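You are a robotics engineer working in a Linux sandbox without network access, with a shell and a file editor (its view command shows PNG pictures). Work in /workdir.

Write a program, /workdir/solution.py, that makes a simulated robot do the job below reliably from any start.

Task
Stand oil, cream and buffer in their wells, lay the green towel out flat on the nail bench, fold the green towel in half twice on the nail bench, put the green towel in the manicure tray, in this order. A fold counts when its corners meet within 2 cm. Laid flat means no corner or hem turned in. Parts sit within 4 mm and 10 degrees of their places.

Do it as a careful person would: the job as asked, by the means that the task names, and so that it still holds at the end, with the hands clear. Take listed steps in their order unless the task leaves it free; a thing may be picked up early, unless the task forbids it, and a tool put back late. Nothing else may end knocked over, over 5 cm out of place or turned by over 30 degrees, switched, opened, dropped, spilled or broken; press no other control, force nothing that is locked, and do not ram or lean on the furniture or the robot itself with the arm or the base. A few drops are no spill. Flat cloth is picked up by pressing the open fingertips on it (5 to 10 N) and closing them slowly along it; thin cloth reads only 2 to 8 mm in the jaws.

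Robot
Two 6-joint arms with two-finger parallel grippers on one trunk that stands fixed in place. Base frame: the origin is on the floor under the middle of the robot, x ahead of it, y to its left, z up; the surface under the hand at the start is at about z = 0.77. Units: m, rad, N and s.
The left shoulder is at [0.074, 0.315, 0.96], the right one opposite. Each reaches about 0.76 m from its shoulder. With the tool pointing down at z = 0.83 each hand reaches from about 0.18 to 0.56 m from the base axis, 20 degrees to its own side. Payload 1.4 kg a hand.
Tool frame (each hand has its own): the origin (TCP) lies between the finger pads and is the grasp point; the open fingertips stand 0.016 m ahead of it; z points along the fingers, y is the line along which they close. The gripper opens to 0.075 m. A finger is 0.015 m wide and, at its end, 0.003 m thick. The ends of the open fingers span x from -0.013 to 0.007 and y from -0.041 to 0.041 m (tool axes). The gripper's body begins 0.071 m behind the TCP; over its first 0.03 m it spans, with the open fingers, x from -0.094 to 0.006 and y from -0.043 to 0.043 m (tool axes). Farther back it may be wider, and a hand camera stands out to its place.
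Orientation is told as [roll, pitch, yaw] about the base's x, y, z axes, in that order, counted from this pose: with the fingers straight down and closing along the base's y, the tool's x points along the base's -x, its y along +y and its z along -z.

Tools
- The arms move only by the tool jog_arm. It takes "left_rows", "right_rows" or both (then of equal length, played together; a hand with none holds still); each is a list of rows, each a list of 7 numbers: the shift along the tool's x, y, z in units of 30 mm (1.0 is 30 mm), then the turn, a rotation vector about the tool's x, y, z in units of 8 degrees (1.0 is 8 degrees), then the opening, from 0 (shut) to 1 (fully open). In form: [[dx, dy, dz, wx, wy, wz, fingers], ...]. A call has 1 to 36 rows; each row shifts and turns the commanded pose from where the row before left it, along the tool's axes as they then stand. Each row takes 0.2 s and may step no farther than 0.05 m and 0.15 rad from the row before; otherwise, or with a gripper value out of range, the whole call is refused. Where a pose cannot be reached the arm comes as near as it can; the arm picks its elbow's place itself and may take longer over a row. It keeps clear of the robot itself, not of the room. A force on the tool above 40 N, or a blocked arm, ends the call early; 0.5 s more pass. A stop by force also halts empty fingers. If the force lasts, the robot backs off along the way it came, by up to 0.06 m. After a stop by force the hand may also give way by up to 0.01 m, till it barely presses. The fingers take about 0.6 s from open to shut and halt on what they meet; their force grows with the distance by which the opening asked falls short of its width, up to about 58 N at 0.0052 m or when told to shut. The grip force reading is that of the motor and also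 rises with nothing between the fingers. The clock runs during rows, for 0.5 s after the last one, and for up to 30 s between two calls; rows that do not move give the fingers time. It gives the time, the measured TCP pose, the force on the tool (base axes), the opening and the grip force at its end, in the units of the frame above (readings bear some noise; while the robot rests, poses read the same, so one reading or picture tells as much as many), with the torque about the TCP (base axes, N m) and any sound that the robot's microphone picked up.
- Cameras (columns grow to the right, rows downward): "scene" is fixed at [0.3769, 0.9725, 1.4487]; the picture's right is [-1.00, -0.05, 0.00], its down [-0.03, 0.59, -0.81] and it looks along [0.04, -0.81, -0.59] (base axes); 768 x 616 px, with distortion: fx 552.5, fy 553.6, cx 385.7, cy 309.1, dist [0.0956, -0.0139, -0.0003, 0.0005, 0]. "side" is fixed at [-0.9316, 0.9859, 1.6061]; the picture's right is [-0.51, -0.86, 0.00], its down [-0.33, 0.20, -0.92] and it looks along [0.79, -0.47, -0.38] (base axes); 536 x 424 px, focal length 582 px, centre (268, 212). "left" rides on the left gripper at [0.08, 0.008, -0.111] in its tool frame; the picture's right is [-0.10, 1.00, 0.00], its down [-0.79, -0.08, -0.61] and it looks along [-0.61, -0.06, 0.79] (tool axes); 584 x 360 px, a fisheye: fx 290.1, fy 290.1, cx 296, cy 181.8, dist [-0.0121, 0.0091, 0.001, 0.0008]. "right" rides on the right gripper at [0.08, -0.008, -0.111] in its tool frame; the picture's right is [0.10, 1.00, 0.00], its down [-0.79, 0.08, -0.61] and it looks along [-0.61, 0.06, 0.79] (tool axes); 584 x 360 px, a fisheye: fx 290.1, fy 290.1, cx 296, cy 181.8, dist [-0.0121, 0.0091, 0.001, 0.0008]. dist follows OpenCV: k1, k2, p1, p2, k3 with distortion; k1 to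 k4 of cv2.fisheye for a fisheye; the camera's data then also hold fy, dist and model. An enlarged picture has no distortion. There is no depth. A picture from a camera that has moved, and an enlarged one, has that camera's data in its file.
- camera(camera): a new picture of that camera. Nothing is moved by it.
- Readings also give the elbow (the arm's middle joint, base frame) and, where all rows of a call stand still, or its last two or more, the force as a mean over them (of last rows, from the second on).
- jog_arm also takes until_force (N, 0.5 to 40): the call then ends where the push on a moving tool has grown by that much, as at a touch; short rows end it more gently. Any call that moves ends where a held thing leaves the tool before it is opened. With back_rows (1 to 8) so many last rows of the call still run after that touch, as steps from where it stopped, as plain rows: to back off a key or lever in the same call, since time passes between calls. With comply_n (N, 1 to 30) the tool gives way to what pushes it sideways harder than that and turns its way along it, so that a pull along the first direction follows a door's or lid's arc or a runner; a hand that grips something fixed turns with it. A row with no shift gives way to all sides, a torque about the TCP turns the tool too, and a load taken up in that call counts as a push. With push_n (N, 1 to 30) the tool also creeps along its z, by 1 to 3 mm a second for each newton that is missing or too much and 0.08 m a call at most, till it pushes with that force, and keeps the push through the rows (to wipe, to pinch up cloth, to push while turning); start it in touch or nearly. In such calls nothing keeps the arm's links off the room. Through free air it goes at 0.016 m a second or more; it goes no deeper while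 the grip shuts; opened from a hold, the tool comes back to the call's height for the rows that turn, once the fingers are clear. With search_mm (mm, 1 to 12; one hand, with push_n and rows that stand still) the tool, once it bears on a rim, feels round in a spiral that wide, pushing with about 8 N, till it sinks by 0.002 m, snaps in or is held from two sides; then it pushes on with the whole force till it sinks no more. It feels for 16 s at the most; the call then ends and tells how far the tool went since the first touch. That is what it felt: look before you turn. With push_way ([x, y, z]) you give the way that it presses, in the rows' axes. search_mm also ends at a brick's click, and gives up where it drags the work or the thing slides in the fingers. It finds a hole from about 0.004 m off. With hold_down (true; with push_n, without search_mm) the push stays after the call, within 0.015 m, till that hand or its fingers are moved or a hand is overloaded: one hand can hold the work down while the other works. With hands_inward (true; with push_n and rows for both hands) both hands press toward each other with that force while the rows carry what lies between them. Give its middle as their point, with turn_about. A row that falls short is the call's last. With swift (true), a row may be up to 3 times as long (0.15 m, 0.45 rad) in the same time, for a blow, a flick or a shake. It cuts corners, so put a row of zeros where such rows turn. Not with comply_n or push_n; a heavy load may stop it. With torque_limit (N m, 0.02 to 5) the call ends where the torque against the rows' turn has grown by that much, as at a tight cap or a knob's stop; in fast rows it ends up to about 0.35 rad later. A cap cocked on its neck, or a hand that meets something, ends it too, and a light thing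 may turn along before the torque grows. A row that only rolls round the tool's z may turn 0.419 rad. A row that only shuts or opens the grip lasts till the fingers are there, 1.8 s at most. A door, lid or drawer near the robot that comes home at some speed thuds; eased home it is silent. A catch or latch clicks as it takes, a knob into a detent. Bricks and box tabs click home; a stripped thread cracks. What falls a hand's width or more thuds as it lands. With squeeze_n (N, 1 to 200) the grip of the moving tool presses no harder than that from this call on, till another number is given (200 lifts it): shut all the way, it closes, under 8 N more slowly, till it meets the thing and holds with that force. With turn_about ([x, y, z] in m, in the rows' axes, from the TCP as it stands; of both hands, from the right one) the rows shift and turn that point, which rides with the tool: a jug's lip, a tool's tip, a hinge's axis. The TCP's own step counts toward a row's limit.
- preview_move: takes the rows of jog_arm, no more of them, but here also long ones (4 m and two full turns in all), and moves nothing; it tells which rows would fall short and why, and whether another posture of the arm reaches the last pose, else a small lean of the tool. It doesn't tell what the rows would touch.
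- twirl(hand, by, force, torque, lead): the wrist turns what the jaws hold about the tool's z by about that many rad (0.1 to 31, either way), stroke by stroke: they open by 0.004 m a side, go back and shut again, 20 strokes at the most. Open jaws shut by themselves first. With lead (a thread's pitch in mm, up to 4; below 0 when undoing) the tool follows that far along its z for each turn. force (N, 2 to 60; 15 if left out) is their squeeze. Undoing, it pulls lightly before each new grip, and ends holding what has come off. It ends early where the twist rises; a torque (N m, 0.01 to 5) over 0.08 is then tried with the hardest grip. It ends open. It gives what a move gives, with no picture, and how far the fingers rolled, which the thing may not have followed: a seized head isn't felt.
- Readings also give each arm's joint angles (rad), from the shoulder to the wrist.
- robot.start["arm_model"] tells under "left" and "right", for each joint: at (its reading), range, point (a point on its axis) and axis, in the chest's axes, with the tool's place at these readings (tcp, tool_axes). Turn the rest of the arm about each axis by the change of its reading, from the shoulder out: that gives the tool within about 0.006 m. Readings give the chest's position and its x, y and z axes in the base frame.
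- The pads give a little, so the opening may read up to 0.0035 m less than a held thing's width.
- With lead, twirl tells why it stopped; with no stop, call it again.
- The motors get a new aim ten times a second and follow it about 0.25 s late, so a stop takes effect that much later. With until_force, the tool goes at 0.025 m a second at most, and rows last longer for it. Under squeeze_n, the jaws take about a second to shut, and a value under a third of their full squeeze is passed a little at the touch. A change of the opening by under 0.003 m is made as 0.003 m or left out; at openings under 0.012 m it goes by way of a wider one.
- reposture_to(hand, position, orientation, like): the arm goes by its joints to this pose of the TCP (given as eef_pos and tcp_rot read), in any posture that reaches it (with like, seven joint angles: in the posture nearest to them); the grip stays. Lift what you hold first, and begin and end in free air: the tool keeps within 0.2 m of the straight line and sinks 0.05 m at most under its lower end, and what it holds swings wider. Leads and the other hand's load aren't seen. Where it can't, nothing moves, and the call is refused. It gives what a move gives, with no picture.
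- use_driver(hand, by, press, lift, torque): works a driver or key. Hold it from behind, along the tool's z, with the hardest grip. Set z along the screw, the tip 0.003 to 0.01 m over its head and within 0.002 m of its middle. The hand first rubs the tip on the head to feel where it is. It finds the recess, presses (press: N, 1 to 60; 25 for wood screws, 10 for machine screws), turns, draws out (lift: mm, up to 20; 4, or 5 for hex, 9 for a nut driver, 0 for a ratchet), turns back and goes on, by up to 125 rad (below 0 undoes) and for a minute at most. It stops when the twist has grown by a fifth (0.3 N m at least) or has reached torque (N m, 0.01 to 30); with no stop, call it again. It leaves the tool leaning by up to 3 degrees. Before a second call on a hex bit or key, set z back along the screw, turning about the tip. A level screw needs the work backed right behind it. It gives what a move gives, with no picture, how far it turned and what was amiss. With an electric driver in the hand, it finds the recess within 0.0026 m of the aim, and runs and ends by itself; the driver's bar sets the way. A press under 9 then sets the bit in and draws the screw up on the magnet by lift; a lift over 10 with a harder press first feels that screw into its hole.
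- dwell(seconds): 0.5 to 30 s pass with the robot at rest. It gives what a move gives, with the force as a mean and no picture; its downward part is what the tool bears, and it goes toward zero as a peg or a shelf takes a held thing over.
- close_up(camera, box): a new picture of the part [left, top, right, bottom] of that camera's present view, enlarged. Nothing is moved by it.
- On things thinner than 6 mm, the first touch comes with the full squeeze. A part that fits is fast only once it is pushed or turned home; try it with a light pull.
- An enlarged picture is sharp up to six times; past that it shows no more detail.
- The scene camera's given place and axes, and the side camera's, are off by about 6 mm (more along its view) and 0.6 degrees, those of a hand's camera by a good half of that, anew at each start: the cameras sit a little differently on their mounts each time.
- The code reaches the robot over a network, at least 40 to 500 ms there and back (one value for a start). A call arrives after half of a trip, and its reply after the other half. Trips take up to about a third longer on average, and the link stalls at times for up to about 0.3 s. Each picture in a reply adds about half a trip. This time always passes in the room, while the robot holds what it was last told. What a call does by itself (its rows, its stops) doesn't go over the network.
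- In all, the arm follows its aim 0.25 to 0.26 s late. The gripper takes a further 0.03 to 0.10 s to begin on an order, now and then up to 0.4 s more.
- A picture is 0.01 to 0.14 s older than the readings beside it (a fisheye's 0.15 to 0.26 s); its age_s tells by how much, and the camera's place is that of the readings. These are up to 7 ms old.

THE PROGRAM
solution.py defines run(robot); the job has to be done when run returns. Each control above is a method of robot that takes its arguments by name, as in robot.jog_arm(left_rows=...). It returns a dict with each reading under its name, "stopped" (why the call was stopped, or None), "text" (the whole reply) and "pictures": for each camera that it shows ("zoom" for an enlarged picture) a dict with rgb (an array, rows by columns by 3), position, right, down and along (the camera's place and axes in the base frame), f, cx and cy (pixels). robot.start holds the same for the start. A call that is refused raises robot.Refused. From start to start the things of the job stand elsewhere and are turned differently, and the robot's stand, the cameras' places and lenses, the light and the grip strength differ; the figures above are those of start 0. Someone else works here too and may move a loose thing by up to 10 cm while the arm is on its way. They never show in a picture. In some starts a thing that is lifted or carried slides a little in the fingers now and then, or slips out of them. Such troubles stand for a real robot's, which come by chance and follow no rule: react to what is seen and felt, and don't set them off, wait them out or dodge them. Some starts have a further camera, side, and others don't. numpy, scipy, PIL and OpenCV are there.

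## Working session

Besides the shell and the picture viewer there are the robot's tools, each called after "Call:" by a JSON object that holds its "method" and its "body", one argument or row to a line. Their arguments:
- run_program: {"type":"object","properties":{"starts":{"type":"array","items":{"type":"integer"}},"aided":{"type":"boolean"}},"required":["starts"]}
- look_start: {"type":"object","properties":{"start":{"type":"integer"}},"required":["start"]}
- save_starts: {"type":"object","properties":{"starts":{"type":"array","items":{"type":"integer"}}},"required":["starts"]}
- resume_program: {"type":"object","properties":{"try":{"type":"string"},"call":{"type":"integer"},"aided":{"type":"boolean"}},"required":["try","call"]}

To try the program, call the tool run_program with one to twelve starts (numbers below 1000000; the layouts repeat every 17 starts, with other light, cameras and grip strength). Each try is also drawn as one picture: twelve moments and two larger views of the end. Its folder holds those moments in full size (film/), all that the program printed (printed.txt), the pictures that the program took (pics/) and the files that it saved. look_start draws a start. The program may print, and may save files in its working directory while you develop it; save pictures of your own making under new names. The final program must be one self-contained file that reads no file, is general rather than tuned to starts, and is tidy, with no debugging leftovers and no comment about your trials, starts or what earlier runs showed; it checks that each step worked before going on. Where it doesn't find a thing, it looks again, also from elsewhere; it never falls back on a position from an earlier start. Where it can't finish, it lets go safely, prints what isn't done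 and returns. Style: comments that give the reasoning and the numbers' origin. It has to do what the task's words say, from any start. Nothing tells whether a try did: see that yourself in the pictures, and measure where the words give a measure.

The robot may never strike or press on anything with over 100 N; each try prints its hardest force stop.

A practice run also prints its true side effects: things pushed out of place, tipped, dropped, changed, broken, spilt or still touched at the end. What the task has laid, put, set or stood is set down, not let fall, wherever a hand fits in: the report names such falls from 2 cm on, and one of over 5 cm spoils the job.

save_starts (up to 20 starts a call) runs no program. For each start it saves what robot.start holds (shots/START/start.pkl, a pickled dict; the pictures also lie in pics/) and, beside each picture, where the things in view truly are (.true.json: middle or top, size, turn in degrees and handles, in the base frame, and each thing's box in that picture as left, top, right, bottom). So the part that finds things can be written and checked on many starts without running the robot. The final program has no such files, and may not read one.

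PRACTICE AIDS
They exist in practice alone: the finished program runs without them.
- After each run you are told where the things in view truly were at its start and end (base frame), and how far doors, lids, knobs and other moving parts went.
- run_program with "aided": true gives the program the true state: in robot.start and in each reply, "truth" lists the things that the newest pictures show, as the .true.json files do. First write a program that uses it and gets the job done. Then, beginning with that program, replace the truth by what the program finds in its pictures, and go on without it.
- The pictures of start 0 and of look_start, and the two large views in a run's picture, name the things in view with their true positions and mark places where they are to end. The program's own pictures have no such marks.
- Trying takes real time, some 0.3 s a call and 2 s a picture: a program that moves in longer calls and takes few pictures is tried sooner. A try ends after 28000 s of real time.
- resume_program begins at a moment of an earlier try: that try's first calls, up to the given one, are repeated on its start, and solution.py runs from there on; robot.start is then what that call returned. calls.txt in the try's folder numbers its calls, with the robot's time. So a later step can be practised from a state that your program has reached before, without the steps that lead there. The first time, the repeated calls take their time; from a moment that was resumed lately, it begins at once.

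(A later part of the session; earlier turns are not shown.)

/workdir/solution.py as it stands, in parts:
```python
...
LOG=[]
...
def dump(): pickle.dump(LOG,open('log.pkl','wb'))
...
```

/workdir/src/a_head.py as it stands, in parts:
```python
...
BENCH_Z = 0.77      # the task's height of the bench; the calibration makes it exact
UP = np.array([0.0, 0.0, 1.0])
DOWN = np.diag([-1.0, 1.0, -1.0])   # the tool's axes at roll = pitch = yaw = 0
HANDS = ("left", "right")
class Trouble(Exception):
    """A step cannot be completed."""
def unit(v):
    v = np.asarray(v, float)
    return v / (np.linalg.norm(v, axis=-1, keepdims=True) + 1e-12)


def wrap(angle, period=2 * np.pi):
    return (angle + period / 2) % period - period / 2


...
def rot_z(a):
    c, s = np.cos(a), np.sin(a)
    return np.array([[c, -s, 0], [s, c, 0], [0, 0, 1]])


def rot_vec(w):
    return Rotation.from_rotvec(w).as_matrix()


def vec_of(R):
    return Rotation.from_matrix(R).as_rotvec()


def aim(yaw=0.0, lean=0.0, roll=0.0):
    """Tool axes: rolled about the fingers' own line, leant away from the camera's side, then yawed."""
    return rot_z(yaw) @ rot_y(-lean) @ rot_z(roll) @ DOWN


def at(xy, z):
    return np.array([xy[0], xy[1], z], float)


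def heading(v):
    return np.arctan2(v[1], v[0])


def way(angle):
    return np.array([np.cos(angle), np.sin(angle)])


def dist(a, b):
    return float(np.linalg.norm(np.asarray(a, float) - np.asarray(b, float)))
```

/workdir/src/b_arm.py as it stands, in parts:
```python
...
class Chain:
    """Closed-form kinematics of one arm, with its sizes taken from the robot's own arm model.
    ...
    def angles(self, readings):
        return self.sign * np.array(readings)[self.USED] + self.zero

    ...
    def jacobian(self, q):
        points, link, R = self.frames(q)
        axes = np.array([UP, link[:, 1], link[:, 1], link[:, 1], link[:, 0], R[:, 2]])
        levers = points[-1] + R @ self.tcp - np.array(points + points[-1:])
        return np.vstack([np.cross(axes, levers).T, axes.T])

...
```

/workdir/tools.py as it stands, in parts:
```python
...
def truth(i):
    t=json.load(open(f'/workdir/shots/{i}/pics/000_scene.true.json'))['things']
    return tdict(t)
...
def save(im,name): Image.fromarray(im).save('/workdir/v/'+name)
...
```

```bash
cd /workdir; cat >> src/b_arm.py <<'EOF'

class Arm:
    """One arm: what it reads, where it truly is, and what it was last told.

    The readings differ from the truth by an offset in each joint and a shift of the whole arm, both found by
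    calibrate(). Friction makes each joint rest a little behind its command, on the side it came from.
    """

    PLAY = np.array([5, 17, 18, 14, 12, 11]) * 1e-3     # rad: measured lag of each joint behind its command
    SAG = np.array([0, 2, -5, 2, 0, 0]) * 1e-3          # rad: the part of that lag that gravity gives
    MARGIN = np.array([0.1, 0.1, 0.1, 0.05, 0.1, 0.06])  # rad kept from the joints' ends, room for the lead
    STRAIGHT = 0.25                                     # rad: a straighter elbow is too near the singularity

    def __init__(self, name, start):
        self.name = name
        self.side = 1 if name == "left" else -1
        self.chain = Chain(start["arm_model"][name], np.array(start["chest position"]))
        self.offset, self.shift = np.zeros(6), np.zeros(3)
        self.mount_turn, self.mount_shift = np.zeros(3), np.zeros(3)
        self.read(start)
        self.command = self.q.copy()
        self.grip = min(self.gap / 0.075, 1.0)

    def read(self, reply):
        self.reading = (np.array(reply[self.name + "_eef_pos"]),
                        Rotation.from_euler("xyz", reply[self.name + "_tcp_rot"]).as_matrix() @ DOWN)
        self.q = self.chain.angles(reply[self.name + "_joint angles"])
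        p, R = self.chain.pose(self.q)
        # The pose is read with more digits than the angles, so it refines them.
        miss = np.r_[self.reading[0] - p, 0.2 * vec_of(self.reading[1] @ R.T)]
        J = self.chain.jacobian(self.q) * np.array([1, 1, 1, 0.2, 0.2, 0.2])[:, None]
        self.q = self.q + np.linalg.solve(J.T @ J + 0.002 * np.eye(6), J.T @ miss)
        self.gap = reply[self.name + "_opening"]
        self.force = np.array(reply[self.name + "_contact_force"])

    def pose(self, q=None):
        """The true pose of the TCP."""
        p, R = self.chain.pose((self.q if q is None else q) + self.offset)
        return p + self.shift, R

    def solve(self, p, R):
        """The readings at which the TCP truly has this pose."""
        return self.chain.solve(np.asarray(p) - self.shift, R) - self.offset

    def room(self, p, R):
        """How far (rad) the pose keeps the nearest joint from its limit; negative if it is out of reach."""
        q = self.solve(p, R)
        return min(np.min(q - self.chain.low - self.MARGIN), np.min(self.chain.high - self.MARGIN - q),
                   q[2] - self.STRAIGHT)

    def lead(self, path):
        """Commands for a path of angles: each joint is told to run ahead by its play, the way it moves."""
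        ahead = np.clip(self.command - self.q - self.SAG, -1.4 * self.PLAY, 1.4 * self.PLAY)
        before, commands = self.q, []
        for q in path:
            step = q - before
            goal = np.sign(step) * np.maximum(0.85 * self.PLAY, np.sign(step) * ahead)
            ahead = ahead + np.clip(goal - ahead, -8 * abs(step), 8 * abs(step))
            commands.append(self.limited(q + ahead + self.SAG))
            before = q
        return commands

    def limited(self, q):
        return np.clip(q, np.maximum(self.chain.low + 0.015, [-9, -9, 0.12, -9, -9, -9]), self.chain.high - 0.015)

    def row(self, q0, q1, grip):
        (p0, R0), (p1, R1) = self.chain.pose(q0), self.chain.pose(q1)
        return [*(R0.T @ (p1 - p0) / 0.03).tolist(), *(np.degrees(vec_of(R0.T @ R1)) / 8).tolist(), float(grip)]

EOF
cat > src/c_rig.py <<'EOF'

class Rig:
    """Both arms and the cameras, in true base coordinates."""

    ROW_TIME = 0.2

    def __init__(self, robot):
        self.robot = robot
        self.left, self.right = self.arms = [Arm(name, robot.start) for name in HANDS]
        self.scene_turn, self.scene_shift = np.zeros(3), np.zeros(3)
        self.scene_frame = View(robot.start["pictures"]["scene"])
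        self.reply = robot.start

    def other(self, arm):
        return self.right if arm is self.left else self.left

    def take(self, reply):
        self.reply = reply
        for arm in self.arms:
            arm.read(reply)

    def play(self, commands, grips=None, **options):
        """Send joint commands, one per row. Returns None, or why the call ended early."""
        count = max(len(c) for c in commands.values())
        plan = {arm: [arm.command] + list(c) + [c[-1]] * (count - len(c)) for arm, c in commands.items()}
        rows = {arm: [] for arm in plan}
        ends = []
        for k in range(count):
            # A row may be 0.05 m and 0.15 rad long; both hands' rows are split alike to stay in step.
            whole = [arm.row(qs[k], qs[k + 1], 0) for arm, qs in plan.items()]
            parts = int(max(max(np.linalg.norm(r[:3]) * 0.03 / 0.047, np.linalg.norm(r[3:6]) * 8 / 8.2)
                            for r in whole)) + 1
            for part in range(parts):
                ends.append({arm: qs[k] + (qs[k + 1] - qs[k]) * (part + 1) / parts for arm, qs in plan.items()})
                for arm, qs in plan.items():
                    grip = grips[arm][k] if grips and arm in grips else arm.grip
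                    rows[arm].append(arm.row(qs[k] + (qs[k + 1] - qs[k]) * part / parts, ends[-1][arm], grip))
        for first in range(0, len(ends), 36):
            last = min(first + 36, len(ends))
            self.take(self.robot.jog_arm(**{arm.name + "_rows": r[first:last] for arm, r in rows.items()}, **options))
            short = [value for key, value in self.reply.items() if "out of reach" in key]
            for arm in plan:
                arm.command, arm.grip = ends[last - 1][arm], rows[arm][last - 1][6]
            if self.reply["stopped"] or short:
                # The robot has put the command back to about where the tool is.
                for arm in plan:
                    arm.command = arm.q + arm.SAG
                log("stopped:", self.reply["stopped"] or short)
                return self.reply["stopped"] or short[0]
        return None

    def follow(self, paths, rest=1, free=True, **options):
        """Run paths of joint angles, one set per row, with the lead that cancels friction."""
        commands = {arm: arm.lead(list(path) + [path[-1]] * rest) for arm, path in paths.items()}
        before = {arm: arm.q for arm in paths}
        stopped = self.play(commands, **options)
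        if free and not stopped:
            for arm, path in paths.items():
                # A joint that ended in a clear move rests one play behind its command. That tells where the
                # command really is, which stops and pushes change without saying by how much.
                step = path[-1] - ([before[arm]] + list(path))[max(len(path) - 3, 0)]
                likely = arm.q + arm.SAG + np.sign(step) * arm.PLAY
                arm.command = arm.command + 0.6 * (abs(step) > 0.02) * (likely - arm.command)
        return stopped

    def move(self, goals, speed=0.2, joints=False, **options):
        """Move to a pose (position, axes), or through a list of poses, for each arm in goals, in step."""
        goals = {arm: [arm.pose()] + (goal if isinstance(goal, list) else [goal]) for arm, goal in goals.items()}
        legs = max(len(g) for g in goals.values()) - 1
        goals = {arm: g + [g[-1]] * (legs + 1 - len(g)) for arm, g in goals.items()}
        lengths = [max(max(dist(g[k][0], g[k + 1][0]), 0.3 * np.linalg.norm(vec_of(g[k][1].T @ g[k + 1][1])))
                       for g in goals.values()) + 1e-6 for k in range(legs)]
        marks = np.r_[0, np.cumsum(lengths)]
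        count = int(np.ceil(marks[-1] / (speed * self.ROW_TIME)))
        paths = {arm: [] for arm in goals}
        for s in np.interp(np.linspace(0, marks[-1], count + 1)[1:], marks, np.arange(legs + 1)):
            k = min(int(s), legs - 1)
            for arm, g in goals.items():
                (p0, R0), (p1, R1), t = g[k], g[k + 1], s - k
                if joints:
                    q = (1 - t) * arm.solve(p0, R0) + t * arm.solve(p1, R1)
                else:
                    q = arm.solve((1 - t) * np.asarray(p0) + t * np.asarray(p1), R0 @ rot_vec(t * vec_of(R0.T @ R1)))
                paths[arm].append(q)
        for arm, path in paths.items():
            beyond = max(np.abs(arm.limited(q) - q).max() for q in path)
            if beyond > 0.06:
                raise Trouble("a pose is out of the %s arm's reach" % arm.name)
            paths[arm] = [arm.limited(q) for q in path]
        return self.follow(paths, **options)

    def settle(self, goals, within=0.002, tries=4):
        """Repeat small corrections until each tool is within this distance of its goal."""
        for _ in range(tries):
            off = {arm: goal for arm, goal in goals.items() if dist(arm.pose()[0], goal[0]) > within}
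            if not off or self.move(off, speed=0.1):
                return

    def fingers(self, openings, rows=1, **options):
        """Set the fingers (1 is fully open) over so many rows, without moving."""
        return self.play({arm: [arm.command] * rows for arm in openings},
                         {arm: np.linspace(arm.grip, to, rows + 1)[1:] for arm, to in openings.items()}, **options)

    def park(self, *arms):
        """Swing the arms out to the sides, behind the bench's front edge, where they hide nothing."""
        goals = {}
        for arm in arms or self.arms:
            goal = np.array([0.2, 0.53 * arm.side, 1.02]), aim(0.9 * arm.side, 0.25)
            if dist(arm.pose()[0], goal[0]) > 0.03:
                goals[arm] = goal
        if goals:
            self.travel(goals)

    def travel(self, goals, height=0.97, **options):
        """Go to far poses by way of a height that clears everything on the bench in front of the mirror."""
        paths = {}
        for arm, (p1, R1) in goals.items():
            p0, R0 = arm.pose()
            paths[arm] = [self.raised(arm, p0, R0, height), self.raised(arm, p1, R1, height), (p1, R1)]
        return self.move(paths, joints=True, speed=0.22, **options)

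    @staticmethod
    def raised(arm, p, R, height):
        """The pose lifted to a height; leant outward and drawn in as far as the arm needs to get there."""
        if p[2] >= height:
            return p, R
        out = at(unit((p - arm.chain.base)[:2]), 0)
        for more in np.linspace(0, 1, 21):
            for back in np.linspace(0, 0.1 * more, 3):
                pose = at(p, height) - back * out, rot_vec(more * np.cross(out, UP)) @ R
                if arm.room(*pose) > 0:
                    return pose
        return p, R

    def look(self, arm=None, at_points=None):
        """A picture from an arm's camera or the scene camera, enlarged to these points if some are given."""
        name = arm.name if arm else "scene"
        if at_points is None:
            picture = self.robot.camera(camera=name)["pictures"][name]
        else:
            frame = self.placed(self.scene_frame.copy(), None) if arm is None else self.hand_frame(arm)
            uv, size = frame.project(at_points), np.array(frame.rgb.shape[1::-1])
            low, high = np.clip(uv.min(0), 0, size - 60), np.clip(uv.max(0), 60, size)
            box = [int(low[0]), int(low[1]), int(high[0]), int(high[1])]
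            picture = self.robot.close_up(camera=name, box=box)["pictures"]["zoom"]
        return self.placed(View(picture), arm)

    def hand_frame(self, arm):
        """The view that the arm's camera has now, without taking a picture."""
        start = self.robot.start
        view = View(start["pictures"][arm.name])
        p, R = Arm(arm.name, start).reading
        view.p, view.R = arm.reading[0] + arm.reading[1] @ R.T @ (view.p - p), arm.reading[1] @ R.T @ view.R
        return self.placed(view, arm)

    def placed(self, view, arm):
        """Put a picture's camera where the calibration says it truly is."""
        view.arm = arm
        if arm is None:
            view.given = view.p, view.R
        else:
            p, R = arm.reading
            view.q, view.given = arm.q, (R.T @ (view.p - p), R.T @ view.R)
        view.p, view.R = self.camera_pose(view)
        return view

    def camera_pose(self, view):
        p, R = view.given
        if view.arm is None:
            return p + self.scene_shift, rot_vec(self.scene_turn) @ R
        tcp, axes = view.arm.pose(view.q)
        return tcp + axes @ (p + view.arm.mount_shift), axes @ rot_vec(view.arm.mount_turn) @ R

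EOF
cat > src/d_view.py <<'EOF'

# ------------------------------------------------------------------------------------------- pictures

class View:
    """A picture with its camera: p is the camera's place, the columns of R are its right, down and along."""

    def __init__(self, picture):
        self.picture, self.rgb = picture, picture["rgb"]
        self.p = np.array(picture["position"], float)
        self.R = Rotation.from_matrix(np.array([picture[k] for k in ("right", "down", "along")]).T).as_matrix()
        self.f = np.array([picture["f"], picture.get("fy", picture["f"])])
        self.c = np.array([picture["cx"], picture["cy"]])
        self.model, self.k = picture.get("model"), picture.get("dist")

    def copy(self):
        return View(self.picture)

    def pixels(self, c):
        """Pixels of points given in the camera's own axes."""
        k = self.k
        if self.model == "fisheye":
            r = np.hypot(c[..., 0], c[..., 1]) + 1e-12
            t = np.arctan2(r, c[..., 2])
            t2 = t * t
            xy = c[..., :2] * (t * (1 + t2 * (k[0] + t2 * (k[1] + t2 * (k[2] + t2 * k[3])))) / r)[..., None]
        else:
            xy = c[..., :2] / np.maximum(c[..., 2:], 1e-6)
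            if self.model == "radial":
                x, y = xy[..., 0], xy[..., 1]
                r2 = np.minimum(x * x + y * y, 2.0)
                g = 1 + r2 * (k[0] + r2 * (k[1] + r2 * k[4]))
                xy = np.stack([x * g + 2 * k[2] * x * y + k[3] * (r2 + 2 * x * x),
                               y * g + k[2] * (r2 + 2 * y * y) + 2 * k[3] * x * y], -1)
        return xy * self.f + self.c

    def project(self, points):
        return self.pixels((np.asarray(points, float) - self.p) @ self.R)

    def rays(self, uv):
        """Unit directions, in base axes, of the rays through pixels."""
        goal = (np.asarray(uv, float) - self.c) / self.f
        xy = goal.copy()
        for _ in range(8):
            if self.model == "fisheye":
                t = np.linalg.norm(xy, axis=-1, keepdims=True)
                c = np.concatenate([unit(xy) * np.sin(t), np.cos(t)], -1)
            else:
                c = np.concatenate([xy, np.ones_like(xy[..., :1])], -1)
            xy = xy + goal - (self.pixels(c) - self.c) / self.f
        return unit(c) @ self.R.T

    def on_level(self, uv, z):
        """Where the rays through pixels meet the level z."""
        d = self.rays(uv)
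        return self.p + d * (z - self.p[2]) / d[..., 2:]

    def sees(self, points, border=0):
        uv, size = self.project(points), np.array(self.rgb.shape[1::-1])
        return np.all((uv >= border) & (uv <= size - 1 - border), axis=-1)


def sample(image, uv, outside=0.0):
    """Bilinear values of an image at an array of pixels."""
    uv = np.clip(uv, -1e4, 1e4).astype(np.float32)
    shape, count = uv.shape[:-1], uv[..., 0].size
    flat = np.concatenate([uv.reshape(-1, 2), np.zeros((-count % 1024, 2), np.float32)]).reshape(-1, 1024, 2)
    values = cv2.remap(image, flat, None, cv2.INTER_LINEAR, borderMode=cv2.BORDER_CONSTANT,
                       borderValue=(outside,) * 4)
    return values.reshape((-1,) + image.shape[2:])[:count].reshape(shape + image.shape[2:])


def blurred(image, sigma):
    return cv2.GaussianBlur(image.astype(np.float32), (0, 0), sigma)


class Plan:
    """A grid on a level, for maps as seen from above: rows run along x, columns along y."""

    def __init__(self, low, high, step):
        self.low, self.step = np.array(low, float), step
        self.xy = np.stack(np.meshgrid(np.arange(low[0], high[0], step), np.arange(low[1], high[1], step),
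                                       indexing="ij"), -1)
        self.shape = self.xy.shape[:2]

    def points(self, z):
        return np.concatenate([self.xy, np.full(self.shape + (1,), z)], -1)

    def draw(self, view, image, z, outside=0.0):
        return sample(image, view.project(self.points(z)), outside)

    def place(self, cells):
        """Base x, y of cells given as (row, column)."""
        return self.low + np.asarray(cells, float) * self.step

    def value(self, image, xy, outside=0.0):
        return sample(image.astype(np.float32), ((np.asarray(xy)[..., :2] - self.low) / self.step)[..., ::-1], outside)

EOF
cat > src/e_tray.py <<'EOF'

# ----------------------------------------------------------------------------------------------- tray

class Tray:
    """The manicure tray: its place, and the edges of its top face, measured in enlarged pictures.

    Its own x runs along the row of wells, its y from the open part to the wells; z = 0 is the top face.
    """

    TOP, FLOOR = BENCH_Z + 0.022, BENCH_Z + 0.006
    HALF = np.array([0.136, 0.138])
    OPEN_MIDDLE, OPEN_HALF = np.array([0.0, -0.030]), np.array([0.130, 0.102])
    WELLS = {"oil": (-0.085, 0.105), "cream": (0.0, 0.105), "buffer": (0.0875, 0.105)}
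    WELL_HALF = {"oil": 0.016, "cream": 0.024, "buffer": 0.0135}

    def __init__(self, xy, yaw):
        self.p, self.yaw = at(xy, self.TOP), yaw
        self.R = rot_z(yaw)

    def to_base(self, own):
        own = np.asarray(own, float)
        return self.p + (at(own, 0) if own.shape == (2,) else own) @ self.R.T

    def to_own(self, xy):
        return (np.asarray(xy)[..., :2] - self.p[:2]) @ self.R[:2, :2]

    def box(self, margin, height=0.0):
        return self.to_base([[sx * (self.HALF[0] + margin), sy * (self.HALF[1] + margin), z]
                             for sx in (-1, 1) for sy in (-1, 1) for z in (0, height)])

    @classmethod
    def edges(cls):
        """Points on the top face's edges, and at each the direction into the face."""
        points, inward = [], []

        def rectangle(middle, half, sign, step):
            for axis, end in itertools.product((0, 1), (-1, 1)):
                normal = np.eye(2)[axis] * end
                for s in np.arange(-half[1 - axis] + step, half[1 - axis] - step / 2, step):
                    points.append(np.asarray(middle) + normal * half[axis] + np.eye(2)[1 - axis] * s)
                    inward.append(sign * normal)

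        rectangle((0, 0), cls.HALF, -1, 0.005)
        rectangle(cls.OPEN_MIDDLE, cls.OPEN_HALF, 1, 0.005)
        rectangle(cls.WELLS["buffer"], [cls.WELL_HALF["buffer"]] * 2, 1, 0.002)
        for name in ("oil", "cream"):
            for angle in np.arange(0, 2 * np.pi, 0.002 / cls.WELL_HALF[name]):
                points.append(cls.WELLS[name] + cls.WELL_HALF[name] * way(angle))
                inward.append(way(angle))
        return tuple(np.c_[np.array(a), np.zeros(len(a))] for a in (points, inward))


TRAY_EDGE, TRAY_INWARD = Tray.edges()


def paleness(view, sigma):
    """High on the tray's top face, which is brighter than its walls and less red than the bench; NaN off wood."""
    r, g, b = np.moveaxis(blurred(view.rgb, sigma) + 8, -1, 0)
    wood = (r > 1.04 * b) & (g > 0.98 * b) & (r > 0.95 * g) & (r > 50)
    return np.where(wood, 2 * np.log(g) - np.log(r), np.nan).astype(np.float32)


def edge_support(inside, outside):
    """How well pairs of samples on the two sides of the model's edges agree with it, from 0 to 1."""
    return np.nansum(np.clip(inside - outside, -0.15, 0.25), -1) / (0.25 * inside.shape[-1])


def search_tray(view):
    """The best place for the tray anywhere on the bench, to about 2 mm and 1 degree, and its support."""
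    plan = Plan((0.1, -0.5), (0.95, 0.85), 0.002)
    image = plan.draw(view, paleness(view, 0.7), Tray.TOP, np.nan)
    # For each of 16 directions, a map of the step that an edge facing that way would have here.
    cells = np.stack(np.indices(plan.shape)[::-1], -1).astype(float)
    steps = [np.nan_to_num(np.clip(sample(image, cells + 1.3 * way(a)[::-1], np.nan)
                                   - sample(image, cells - 1.6 * way(a)[::-1], np.nan), -0.15, 0.25))
             for a in np.arange(16) * np.pi / 8]
    reach = 100
    rows, columns = plan.shape[0] - 2 * reach, plan.shape[1] - 2 * reach
    best = (-1.0, None)
    for yaw in np.radians(np.arange(0, 360, 2)):
        R = rot_z(yaw)
        total = np.zeros((rows, columns), np.float32)
        for point, inward in zip(TRAY_EDGE[::3] @ R.T, TRAY_INWARD[::3] @ R.T):
            i, j = np.round(point[:2] / plan.step).astype(int) + reach
            total += steps[int(round(heading(inward) / (np.pi / 8))) % 16][i:i + rows, j:j + columns]
        cell = np.unravel_index(np.argmax(total), total.shape)
        if total[cell] > best[0]:
            best = total[cell], Tray(plan.place(np.add(cell, reach)), yaw)
    return best[1], best[0] / (0.25 * len(TRAY_EDGE[::3]))


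def match_edges(view, image, points, inward, reach):
    """Near each edge point, the pixel where the image rises most along `inward`: pixels, normals, weights."""
    uv = view.project(points)
    normal = unit(view.project(points + 1e-4 * np.cross(inward, UP)) - uv)[:, ::-1] * [1, -1]
    normal *= np.sign(np.sum(normal * (view.project(points + 1e-4 * inward) - uv), 1))[:, None]
    offsets = np.arange(-reach - 1, reach + 1.01, 0.25)
    profile = sample(image, uv[:, None] + offsets[None, :, None] * normal[:, None], np.nan)
    rise, offsets = np.nan_to_num(profile[:, 8:] - profile[:, :-8]), offsets[4:-4]
    peak = np.zeros(rise.shape, bool)
    peak[:, 1:-1] = (rise[:, 1:-1] >= rise[:, :-2]) & (rise[:, 1:-1] > rise[:, 2:])
    best = np.argmax(peak * np.minimum(rise, 0.3) * np.exp(-0.5 * (offsets / reach) ** 2), 1)
    strength = (peak * rise)[np.arange(len(uv)), best] * np.isfinite(profile).all(1)
    return uv + offsets[best][:, None] * normal, normal, np.minimum(strength / 0.15, 1) * (strength > 0.04)


def fit_camera(view, tray, reaches=(5, 3, 2, 2), turn=0.05, shift=0.02):
    """Move the camera till the tray's edges fit the picture, starting this far off at the most.

    Returns how many edge points fit, and the information matrix of the camera's turn and shift (base axes).
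    """
    image = paleness(view, 0.8)
    points, inward = tray.to_base(TRAY_EDGE), TRAY_INWARD @ tray.R.T
    for reach in reaches:
        uv, normal, weight = match_edges(view, image, points, inward, reach)

        def misses(x):
            seen = view.pixels((points - view.p - x[3:]) @ (rot_vec(x[:3]) @ view.R))
            return np.r_[weight * np.sum((seen - uv) * normal, 1), 0.3 * x[:3] / turn, 0.3 * x[3:] / shift]

        fit = least_squares(misses, np.zeros(6), loss="cauchy", f_scale=0.15 * reach + 0.1,
                            x_scale=[1, 1, 1, 0.3, 0.3, 0.3], max_nfev=12)
        view.R, view.p = rot_vec(fit.x[:3]) @ view.R, view.p + fit.x[3:]
    good = (weight > 0) & (abs(fit.fun[:-6]) < 0.6 * weight)
    # Neighbouring points share their errors, so each counts as 1 px rather than the 0.3 px it scatters.
    return int(good.sum()), fit.jac[:-6].T @ fit.jac[:-6]


def search_camera(view, tray, turn, shift):
    """Fit a hand camera whose pose is still off by up to this turn and shift, from several first guesses."""
    image = paleness(view, 1.5)
    pairs = [tray.to_base(TRAY_EDGE[::3] + d * TRAY_INWARD[::3]) for d in (0.0025, -0.003)]
    pivot = tray.p - view.p
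    rng = np.random.default_rng(0)
    # A guess turns the view (which slides the picture) and swings the camera round the tray (which warps it).
    grid = np.arange(-turn, turn + 1e-6, 0.012)
    turns = rot_vec(np.array([[a, b, 0] for a in grid for b in grid]) @ view.R.T)
    guesses = []
    for k in range(24):
        swing = rot_vec(rng.normal(size=3) * turn / 3 * (k > 0))
        p = tray.p - swing @ pivot + unit(pivot) * rng.normal() * shift / 3 * (k > 0)
        axes = turns @ swing @ view.R
        support = edge_support(*[sample(image, view.pixels((points - p) @ axes), np.nan) for points in pairs])
        guesses.append((support.max(), p, axes[np.argmax(support)]))
    fits = []
    for _, view.p, view.R in sorted(guesses, key=lambda g: -g[0])[:4]:
        fits.append(fit_camera(view, tray) + (view.p, view.R))
    count, information, view.p, view.R = max(fits, key=lambda f: f[0])
    return count, information

EOF
python3 - <<'EOF'
import sys,time
exec(''.join(open('src/'+f).read() for f in('a_head.py','b_arm.py','d_view.py','e_tray.py')))
from tools import start,truth
np.set_printoptions(precision=1,suppress=True,linewidth=200)
for st in list(range(23))+[27,28,34,35,36,44]:
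    v=View(start(st)['pictures']['scene']); t0=time.time(); T=truth(st)['manicure tray']
    tr,s=search_tray(v); t1=time.time()-t0
    n,_=fit_camera(v,tr,(3,2))
    print(st,'%.2f'%s,n,(tr.p[:2]-T['centre'][:2])*1000,'%.0f'%np.degrees(wrap(tr.yaw-np.radians(T['yaw']))),'%.1fs'%t1,end=' | ')
EOF
```

```text
0 0.72 376 [-2. -9.] 0 2.7s | 1 0.90 394 [ 1. 12.] -1 2.2s | 2 0.59 315 [ 13. -21.] 0 2.1s | 3 0.66 373 [-7.  8.] 1 2.0s | 4 0.68 420 [ 4. 12.] -1 2.1s | 5 0.67 372 [-3. 23.] 0 2.1s | 6 0.54 247 [-5. 11.] -1 1.6s | 7 0.78 353 [-2. -1.] 0 1.6s | 8 0.62 289 [-4.  8.] 0 1.7s | 9 0.69 289 [-1. -5.] 0 1.7s | 10 0.74 359 [1. 5.] 1 1.6s | 11 0.79 404 [18. 16.] 0 1.6s | 12 0.74 303 [-3.  9.] 0 1.6s | 13 0.96 436 [-5.  5.] 0 1.6s | 14 0.55 418 [-20.  34.] -2 1.7s | 15 0.57 323 [17. -5.] 0 1.8s | 16 0.65 343 [-6. -7.] 1 1.6s | 17 0.77 423 [ 8. -5.] 0 1.5s | 18 0.66 356 [9. 2.] -1 1.5s | 19 0.63 309 [17. -5.] 0 1.5s | 20 0.71 335 [-17. -14.] -1 1.7s | 21 0.71 355 [ -2. -16.] 1 1.5s | 22 0.75 395 [ -7. -11.] 0 1.7s | 27 0.63 358 [-15. -25.] -1 2.0s | 28 0.76 305 [18. -4.] 0 1.8s | 34 0.66 376 [ 4. 29.] 0 2.1s | 35 0.65 311 [-1. 18.] -1 2.2s | 36 0.84 386 [-5.  1.] 0 1.8s | 44 0.86 395 [-17.  -5.] 1 1.6s | 
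```

```bash
cd /workdir; cat > src/f_cal.py <<'EOF'

# ---------------------------------------------------------------------------------------- calibration

class Calibration:
    """Brings both arms and the scene camera into one frame, from what each camera sees of the tray."""

    # Expected sizes (rad, m). Arm: six joint offsets, shift, then turn and shift of the camera on its mount.
    ARM = [0.006, 0.008, 0.014, 0.04, 0.03, 0.03] + [0.012, 0.008, 0.005] + [0.006] * 3 + [0.003] * 3
    SCENE = [0.012] * 3 + [0.008] * 3
    TRAY = [0.1, 0.1, 0.1]

    def __init__(self, rig, tray):
        self.rig, self.first, self.tray = rig, tray, tray
        self.sizes = np.array(self.ARM * 2 + self.SCENE + self.TRAY)
        self.x = np.zeros(len(self.sizes))
        self.seen = []

    def apply(self, x):
        for arm, part in zip(self.rig.arms, (x[:15], x[15:30])):
            arm.offset, arm.shift, arm.mount_turn, arm.mount_shift = np.split(part, [6, 9, 12])
        self.rig.scene_turn, self.rig.scene_shift = x[30:33], x[33:36]
        self.tray = Tray(self.first.p[:2] + x[36:38], self.first.yaw + x[38])

    def add(self, view, information):
        """Take in a view whose pose has been fitted to the tray as it is now believed to stand."""
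        # What the joint model leaves unexplained from pose to pose: about 0.15 degrees and 0.7 mm.
        spread = np.linalg.inv(information + 1e-3 * np.eye(6)) + np.diag([0.0025] * 3 + [0.0007] * 3) ** 2
        self.seen.append((view, self.tray, view.p, view.R, np.linalg.cholesky(np.linalg.inv(spread)).T))
        self.solve()

    def misses(self, x):
        self.apply(x)
        parts = []
        for view, tray, p_seen, R_seen, weight in self.seen:
            p, R = self.rig.camera_pose(view)
            back = tray.R @ self.tray.R.T
            parts.append(weight @ np.r_[vec_of(back @ R @ R_seen.T), tray.p + back @ (p - self.tray.p) - p_seen])
        return np.array(parts)

    def solve(self):
        fit = least_squares(lambda u: np.r_[self.misses(u * self.sizes).ravel(), u], self.x / self.sizes,
                            max_nfev=8)
        self.x = fit.x * self.sizes
        self.worst = np.linalg.norm(self.misses(self.x), axis=1)

EOF
cat > src/x_dev.py <<'EOF'

import pickle, time
np.set_printoptions(precision=4,suppress=True,linewidth=200)
RIG=[None]; LOG=[]
def log(*a):
    with open('log.txt','a') as f: print('%6.1f'%(RIG[0].reply.get('time',0) if RIG[0] else 0),*a,file=f)
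def mm(v): return np.round(np.asarray(v)*1000,1)
def true(name,rig=None):
    for t in (rig or RIG[0]).reply.get('truth',[]):
        if t['name']==name and 'top' not in t: return t
def keep(name,obj): pickle.dump(obj,open(name+'.pkl','wb'))
def cal_state(rig): return [(a.offset,a.shift,a.mount_turn,a.mount_shift) for a in rig.arms],rig.scene_turn,rig.scene_shift
EOF
cat > src/x_run.py <<'EOF'
def run(robot):
    rig=RIG[0]=Rig(robot); L,R=rig.arms
    rig.park()
    v=rig.look(); tray,s=search_tray(v); log('tray',tray.p,s)
    cal=Calibration(rig,tray)
    v=rig.look(None,tray.box(0.02,0.09)); n,info=search_camera(v,tray,0.015,0.01); cal.add(v,info); log('scene',n)
    x,y=tray.p[:2]; d=np.radians
    poses=[(L,(-0.04,0,0.97),0,12),(L,(-0.06,0.06,0.96),-45,20),(L,(-0.04,-0.07,0.96),45,15),(L,(0.0,-0.2,0.93),10,25),(L,(-0.08,-0.28,0.95),5,15),
      (R,(-0.03,-0.2,0.96),50,15),(R,(0.0,-0.22,0.93),15,30),(R,(-0.08,-0.3,0.95),75,10),(R,(0.0,-0.38,1.0),60,30)]
    last=None
    for arm,(dx,dy,z),yaw,lean in poses:
        p=np.array([x+dx,y+dy,z])
        for more in range(0,40,3):
            Rt=aim(d(yaw),d(lean+more))
            if arm.room(p,Rt)>0: break
        else: log('skip'); continue
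        if last and last is not arm: rig.park(last)
        rig.travel({arm:(p,Rt)},rest=2); log(arm.name,more,'err',mm(arm.pose()[0]-p),np.degrees(vec_of(arm.pose()[1]@Rt.T)).round(1))
        v=rig.look(arm); p0,R0=v.p,v.R
        n,info=search_camera(v,cal.tray,*((0.2,0.03) if last is not arm else (0.06,0.012))); last=arm
        log('  n',n,'moved',mm(v.p-p0),np.degrees(vec_of(v.R@R0.T)).round(1))
        cal.add(v,info); log('  worst',cal.worst.round(1))
    T=true('manicure tray')
    log('tray err',mm(cal.tray.p[:2]-T['centre'][:2]),np.degrees(cal.tray.yaw)-T['yaw']); log((cal.x*1000).round(0))
    keep('cal',(cal_state(rig),cal.tray.p,cal.tray.yaw))
    rig.park()
    tw=true('green towel'); c=np.array(tw['own_corners'][0]); mid=np.array(tw['centre'])
    g=c[:2]+0.03*unit(mid[:2]-c[:2])
    Rt=aim(d(10),d(10))
    rig.fingers({R:0.6})
    rig.travel({R:(at(g,0.86),Rt)}); rig.settle({R:(at(g,0.86),Rt)}); rig.look(R)
    rig.move({R:(at(g,0.782),Rt)},speed=0.08,free=False); log('down',R.pose()[0],R.force); rig.look(R)
    rig.fingers({R:0},rows=6); log('shut',R.pose()[0],R.force,R.gap); rig.look(R)
    rig.move({R:(at(g,0.9),Rt)},speed=0.1); log('up',R.gap,true('green towel')); rig.look(R)
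    rig.move({R:(np.array([0.45,y-0.36,1.23]),aim(d(30),d(65)))},speed=0.15,rest=5); log('hang',R.gap,true('green towel'))
    rig.look(); log(true('green towel'))
    rig.move({R:(np.array([0.45,y-0.36,1.23]),aim(d(30),d(65)))},speed=0.15,rest=5); log('hang',R.gap,true('green towel'))
EOF
cat > build.sh <<'EOF'
#!/bin/bash
cd /workdir; cat src/[a-w]_*.py src/x_dev.py ${1:-src/x_run.py} > solution.py; python3 -c "import solution"; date
EOF
chmod +x build.sh; ./build.sh
```

```text
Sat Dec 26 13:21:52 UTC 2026
```

Call:
{"method": "run_program", "body": {
  "starts": [7,10],
  "aided": true
}}

```text
start 7: the program ran to its end; ended at 70 s after 37 calls; force stops 0; side effects: wj towel is still touched; picture: runs/006_start7/film.png
truly, at the start (base frame, m): manicure tray middle [0.462, 0.329, 0.781], turned -92.0 degrees; cuticle oil middle [0.4, 0.256, 0.817], turned -82.0 degrees; hand cream middle [0.419, 0.4, 0.799], turned -107.0 degrees; nail buffer middle [0.387, 0.326, 0.821], turned -80.0 degrees; green towel middle [0.423, -0.261, 0.799], its own corners [[0.449, -0.194, 0.773], [0.315, -0.265, 0.773], [0.326, -0.246, 0.809], [0.536, -0.311, 0.837]], 21% lying open; nail bench top [0.522, 0.015, 0.77], turned -90.0 degrees; manicure tray top [0.432, 0.33, 0.776], turned -92.0 degrees; wax pot middle [0.432, 0.79, 0.804], turned -90.0 degrees; make-up mirror middle [0.682, 0.455, 0.995], turned -90.0 degrees
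truly, at the end (base frame, m): manicure tray middle [0.462, 0.329, 0.781], turned -92.0 degrees; cuticle oil middle [0.4, 0.256, 0.817], turned -82.0 degrees; hand cream middle [0.419, 0.4, 0.799], turned -107.0 degrees; nail buffer middle [0.387, 0.326, 0.821], turned -80.0 degrees; green towel middle [0.469, -0.03, 1.089], its own corners [[0.429, 0.018, 1.077], [0.449, -0.09, 0.915], [0.504, -0.026, 0.914], [0.541, -0.04, 1.07]], 13% lying open; nail bench top [0.522, 0.015, 0.77], turned -90.0 degrees; manicure tray top [0.432, 0.33, 0.776], turned -92.0 degrees; nail polish bottle middle [0.861, -0.093, 1.227], turned -68.0 degrees; nail polish bottle middle [0.866, -0.002, 1.227], turned -95.0 degrees; nail polish bottle middle [0.869, -0.049, 1.227], turned -93.0 degrees; nail polish bottle middle [0.864, 0.041, 1.227], turned -69.0 degrees; nail polish bottle middle [0.869, -0.138, 1.227], turned -55.0 degrees; nail polish bottle middle [0.867, 0.088, 1.227], turned -82.0 degrees; nail polish bottle middle [0.864, -0.181, 1.227], turned -71.0 degrees; wax pot middle [0.432, 0.79, 0.804], turned -90.0 degrees
truly, parts that move: dust extractor switch turns from -18 (shut) to 18 (open) degrees: -18 at the start, -18 to -18 on the way, -18 at the end; make-up mirror switch turns from -18 (shut) to 18 (open) degrees: -18 at the start, -18 to -18 on the way, -18 at the end; dust extractor drawer slides from 0 (shut) to 160 (open) mm: -0 at the start, -0 to -0 on the way, -0 at the end

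start 10: the program ran to its end; ended at 84 s after 37 calls; force stops 0; side effects: wj towel is still touched; picture: runs/006_start10/film.png
truly, at the start (base frame, m): manicure tray middle [0.561, 0.281, 0.781], turned -89.0 degrees; cuticle oil middle [0.503, 0.205, 0.817], turned -79.0 degrees; hand cream middle [0.515, 0.35, 0.799], turned -104.0 degrees; nail buffer middle [0.487, 0.274, 0.821], turned -77.0 degrees; green towel middle [0.508, -0.331, 0.798], its own corners [[0.554, -0.277, 0.773], [0.403, -0.32, 0.773], [0.422, -0.305, 0.813], [0.614, -0.394, 0.825]], 20% lying open; nail bench top [0.622, -0.035, 0.77], turned -90.0 degrees; manicure tray top [0.531, 0.28, 0.776], turned -89.0 degrees
truly, at the end (base frame, m): manicure tray middle [0.561, 0.281, 0.781], turned -89.0 degrees; cuticle oil middle [0.503, 0.205, 0.817], turned -79.0 degrees; hand cream middle [0.515, 0.35, 0.799], turned -104.0 degrees; nail buffer middle [0.487, 0.274, 0.821], turned -77.0 degrees; green towel middle [0.47, -0.069, 1.081], its own corners [[0.496, -0.031, 1.062], [0.474, -0.116, 0.896], [0.476, -0.042, 0.901], [0.534, -0.077, 1.092]], 13% lying open; nail bench top [0.622, -0.035, 0.77], turned -90.0 degrees; manicure tray top [0.531, 0.28, 0.776], turned -89.0 degrees
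truly, parts that move: make-up mirror switch turns from -18 (shut) to 18 (open) degrees: -18 at the start, -18 to -18 on the way, -18 at the end; dust extractor drawer slides from 0 (shut) to 160 (open) mm: -0 at the start, -0 to -0 on the way, -0 at the end; dust extractor switch turns from -18 (shut) to 18 (open) degrees: -18 at the start, -18 to -18 on the way, -18 at the end
```

```bash
cd /workdir; for d in runs/006*; do cut -c1-420 $d/log.txt; done
```

```text
   4.5 tray [0.564 0.288 0.792] 0.7465862
   4.5 scene 220
  11.1 left 0 err [-0.9 -1.   2.1] [ 0.1 -0.3 -0.1]
  11.1   n 322 moved [-6.3  5.3  4.5] [ 0.2  1.1 -2.9]
  11.1   worst [1.6 0.2]
  15.4 left 0 err [ 0.7  2.6 -6.7] [0.1 0.9 0.5]
  15.4   n 337 moved [-1.6 -1.2 -1.7] [-0.  -0.1  0.3]
  15.4   worst [1.6 1.1 1.1]
  19.5 left 0 err [-0.4 -0.8  4.7] [-0.  -0.5 -0.4]
  19.5   n 368 moved [-0.1  1.   1.2] [-0.2  0.5  0. ]
  19.5   worst [1.6 1.3 1.2 0.7]
  22.6 left 3 err [-1.7 -3.6  2. ] [-0.4  0.1 -0.3]
  22.6   n 246 moved [-0.2 -0.9 -1.3] [ 0.5  0.4 -0.1]
  22.6   worst [1.6 1.6 1.2 1.2 2.3]
  25.3 left 9 err [-4.1 -0.2 -2.4] [0.3 0.8 0. ]
  25.3   n 279 moved [ 0.5 -0.7 -2.1] [ 0.5  0.1 -0.2]
  25.3   worst [1.6 1.8 1.2 1.8 1.7 2. ]
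  38.3 right 27 err [-3.3  4.6  3. ] [ 0.3 -0.4  0.7]
  38.3   n 305 moved [-12.6  -6.7  -1. ] [-0.2  2.1 -0.8]
  38.3   worst [1.6 1.8 1.2 1.8 1.7 2.  0.1]
  42.6 right 15 err [-1.9 -5.  -6.5] [-0.3  1.5  0.4]
  42.6   n 216 moved [ 0.6  0.4 -0.3] [ 0.2 -0.2 -0.1]
  42.6   worst [1.6 1.8 1.2 1.8 1.7 2.  0.5 0.5]
  47.6 right 15 err [ 1.  -3.   0.5] [-0.3 -0.2 -0.4]
  47.6   n 243 moved [ 2.9 -1.4 -1.2] [ 0.6 -0.3  0.2]
  47.6   worst [1.6 1.8 1.2 1.8 1.7 2.  1.8 0.8 1.4]
  50.3 right 9 err [ 1.9 -6.7 -1.3] [-0.4  0.2 -0.2]
  50.3   n 302 moved [-0.7  0.7 -2.7] [0.3 0.1 0. ]
  50.3   worst [1.6 1.8 1.2 1.8 1.7 2.  1.9 0.9 1.6 1.4]
  50.3 tray err [-5.9 -0.4] 360.1572148680834
  50.3 [ -1.   4.   5.  17.  11.  46.  -1.   2.   2.  -7.  -2.   2.  -0.  -0.  -3.  -0.  -1.   0.  24. -11.  24.  -3.  -4.  -1.   4.  -1.   1.   1.   1.  -0. -12.  -2.   0.   2.   2.  17.  -9.  -7. -15.]
  66.0 down [ 0.5359 -0.3018  0.8014] [ 0.  -0.3  8.2]
  74.5 shut [ 0.5418 -0.3053  0.7959] [2.4 0.5 6.3] 0.0037
  77.2 up 0.0037 {'name': 'green towel', 'centre': [0.521, -0.325, 0.808], 'corners': [[0.553, -0.46, 0.773], [0.637, -0.296, 0.788], [0.512, -0.234, 0.824], [0.413, -0.381, 0.775]], 'top_z': 0.894, 'own_corners': [[0.543, -0.255, 0.773], [0.403, -0.321, 0.773], [0.553, -0.46, 0.773], [0.637, -0.296, 0.788]], 'lies_open': 0.29}
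  81.9 hang 0.0037 {'name': 'green towel', 'centre': [0.466, -0.068, 1.075], 'corners': [[0.434, -0.12, 0.966], [0.533, -0.08, 1.085], [0.482, 0.007, 1.157], [0.366, -0.075, 1.111]], 'top_z': 1.229, 'own_corners': [[0.492, -0.032, 1.055], [0.468, -0.105, 0.889], [0.466, -0.035, 0.895], [0.533, -0.08, 1.085]], 'lies_open': 0.13}
  81.9 {'name': 'green towel', 'centre': [0.466, -0.068, 1.075], 'corners': [[0.434, -0.12, 0.966], [0.533, -0.08, 1.085], [0.482, 0.007, 1.157], [0.366, -0.075, 1.111]], 'top_z': 1.229, 'own_corners': [[0.492, -0.032, 1.055], [0.468, -0.105, 0.889], [0.466, -0.035, 0.895], [0.533, -0.08, 1.085]], 'lies_open': 0.13}
  84.1 hang 0.0037 {'name': 'green towel', 'centre': [0.47, -0.069, 1.081], 'corners': [[0.447, -0.127, 0.959], [0.534, -0.078, 1.092], [0.483, 0.009, 1.164], [0.37, -0.071, 1.115]], 'top_z': 1.236, 'own_corners': [[0.497, -0.031, 1.062], [0.473, -0.114, 0.896], [0.478, -0.041, 0.901], [0.534, -0.078, 1.092]], 'lies_open': 0.12}
   4.4 tray [0.46  0.328 0.792] 0.8002414
   4.4 scene 248
   9.5 left 0 err [ 1.2 -0.6 -0.5] [ 0.1 -0.1  0.5]
   9.5   n 304 moved [-2.8 21.6 -7.2] [-0.4 -3.2 -3.6]
   9.5   worst [0.9 0.4]
  13.0 left 0 err [-1.4  0.9  0.2] [ 0.2  0.6 -0.1]
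  13.0   n 348 moved [-2.  -2.5 -0. ] [-0.  -0.2 -0.1]
  13.0   worst [0.9 0.6 0.5]
  16.8 left 0 err [-1.8  0.3  0.6] [-0.3  0.1 -0. ]
  16.8   n 316 moved [0.7 2.5 1.1] [-0.2  0.2 -0.2]
  16.8   worst [0.9 0.6 0.5 0.7]
  19.7 left 0 err [-3.5 -0.9 -3.5] [ 0.4  0.4 -0.2]
  19.7   n 238 moved [ 1.9 -1.  -2.5] [0.5 0.2 0.3]
  19.7   worst [0.9 0.7 0.7 1.  1.6]
  22.5 left 0 err [3.5 0.3 4.5] [-0.4 -0.8  0.3]
  22.5   n 324 moved [-1.  -0.7 -3.7] [ 0.5 -0.6 -0. ]
  22.5   worst [0.9 0.9 0.7 1.6 1.6 2.2]
  34.4 right 18 err [-1.2  3.1 -0.8] [ 0.3 -0.4  0.4]
  34.4   n 316 moved [ 2.2 12.8  2.9] [-0.2 -1.3 -0.4]
  34.4   worst [1.  0.9 0.7 1.6 1.6 2.2 0.2]
  38.2 right 3 err [ -5.3  -2.7 -16.9] [-1.1  1.7  0.6]
  38.2   n 257 moved [-3.4 -0.8 -0.6] [-0.1 -0.3  0.3]
  38.2   worst [1.1 0.9 0.7 1.6 1.6 2.2 1.2 1. ]
  42.2 right 0 err [ 0.2 -0.5 -3.7] [-0.8  0.7 -0.1]
  42.2   n 226 moved [-5.7  2.8 -6.6] [ 0.2 -0.6 -0.3]
  42.2   worst [1.1 0.9 0.7 1.6 1.6 2.2 1.8 1.3 2.3]
  44.7 right 0 err [ 2.3 -5.5  1.1] [-0.6  0.2 -0.5]
  44.7   n 262 moved [ 1.   1.1 -2.4] [ 0.2 -0.1 -0.2]
  44.7   worst [1.1 0.9 0.7 1.6 1.6 2.2 1.9 1.6 2.2 1.6]
  44.7 tray err [5.9 0.2] 359.78837927775226
  44.7 [ -1.   1.   0. -49.  24.  60.  -5.   3.  -2.  -2.  -4.   3.  -2.  -0.   1.   3.  -1.  -2. -15.  23.  -6.  -4.   8.   0.   3.   2.   1.  -2.  -2.   1.   4.  -0.  -3.   4. -10.  -3.   8.   1.  -4.]
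  58.8 down [ 0.4421 -0.2221  0.8043] [-1.3  0.9 13.4]
  61.3 stopped: stopped in row 4 (right hand): the held thing left the tool; the commanded pose is now the measured one
  61.3 shut [ 0.4451 -0.2279  0.8047] [-0.6  0.   2.9] 0.0139
  63.2 up 0.0038 {'name': 'green towel', 'centre': [0.418, -0.255, 0.808], 'corners': [[0.345, -0.331, 0.777], [0.535, -0.301, 0.796], [0.442, -0.159, 0.799], [0.315, -0.266, 0.773]], 'top_z': 0.889, 'own_corners': [[0.44, -0.173, 0.773], [0.315, -0.266, 0.773], [0.332, -0.291, 0.804], [0.535, -0.301, 0.796]], 'lies_open': 0.24}
  67.5 hang 0.0038 {'name': 'green towel', 'centre': [0.467, -0.034, 1.086], 'corners': [[0.501, -0.069, 1.089], [0.544, 0.004, 1.057], [0.424, 0.037, 1.131], [0.413, -0.089, 1.005]], 'top_z': 1.23, 'own_corners': [[0.424, 0.013, 1.074], [0.452, -0.092, 0.911], [0.503, -0.026, 0.911], [0.538, -0.044, 1.066]], 'lies_open': 0.13}
  67.5 {'name': 'green towel', 'centre': [0.467, -0.034, 1.086], 'corners': [[0.501, -0.069, 1.089], [0.544, 0.004, 1.057], [0.424, 0.037, 1.131], [0.413, -0.089, 1.005]], 'top_z': 1.23, 'own_corners': [[0.424, 0.013, 1.074], [0.452, -0.092, 0.911], [0.503, -0.026, 0.911], [0.538, -0.044, 1.066]], 'lies_open': 0.13}
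  69.5 hang 0.0038 {'name': 'green towel', 'centre': [0.469, -0.03, 1.089], 'corners': [[0.424, -0.096, 0.979], [0.545, -0.029, 1.083], [0.516, 0.02, 1.134], [0.387, -0.021, 1.11]], 'top_z': 1.234, 'own_corners': [[0.429, 0.017, 1.077], [0.449, -0.09, 0.915], [0.505, -0.026, 0.914], [0.541, -0.039, 1.07]], 'lies_open': 0.13}
```

```bash
cd /workdir; python3 - <<'EOF'
from tools import *
ims=[]
for d in ('006_start7','006_start10'):
    ims+=[np.array(Image.open(f)) for f in sorted(glob.glob(f'runs/{d}/pics/*_right.png'))[-4:]]
    ims+=[np.array(Image.open(f))[:360,100:684] for f in sorted(glob.glob(f'runs/{d}/pics/*_scene.png'))[-1:]]
    ims+=[np.array(Image.open(f)) for f in sorted(glob.glob(f'runs/{d}/pics/*_zoom.png'))[-1:]]
save(grid(ims,3,(584,360)),'g.png')
EOF
```

```text
(no output)
```

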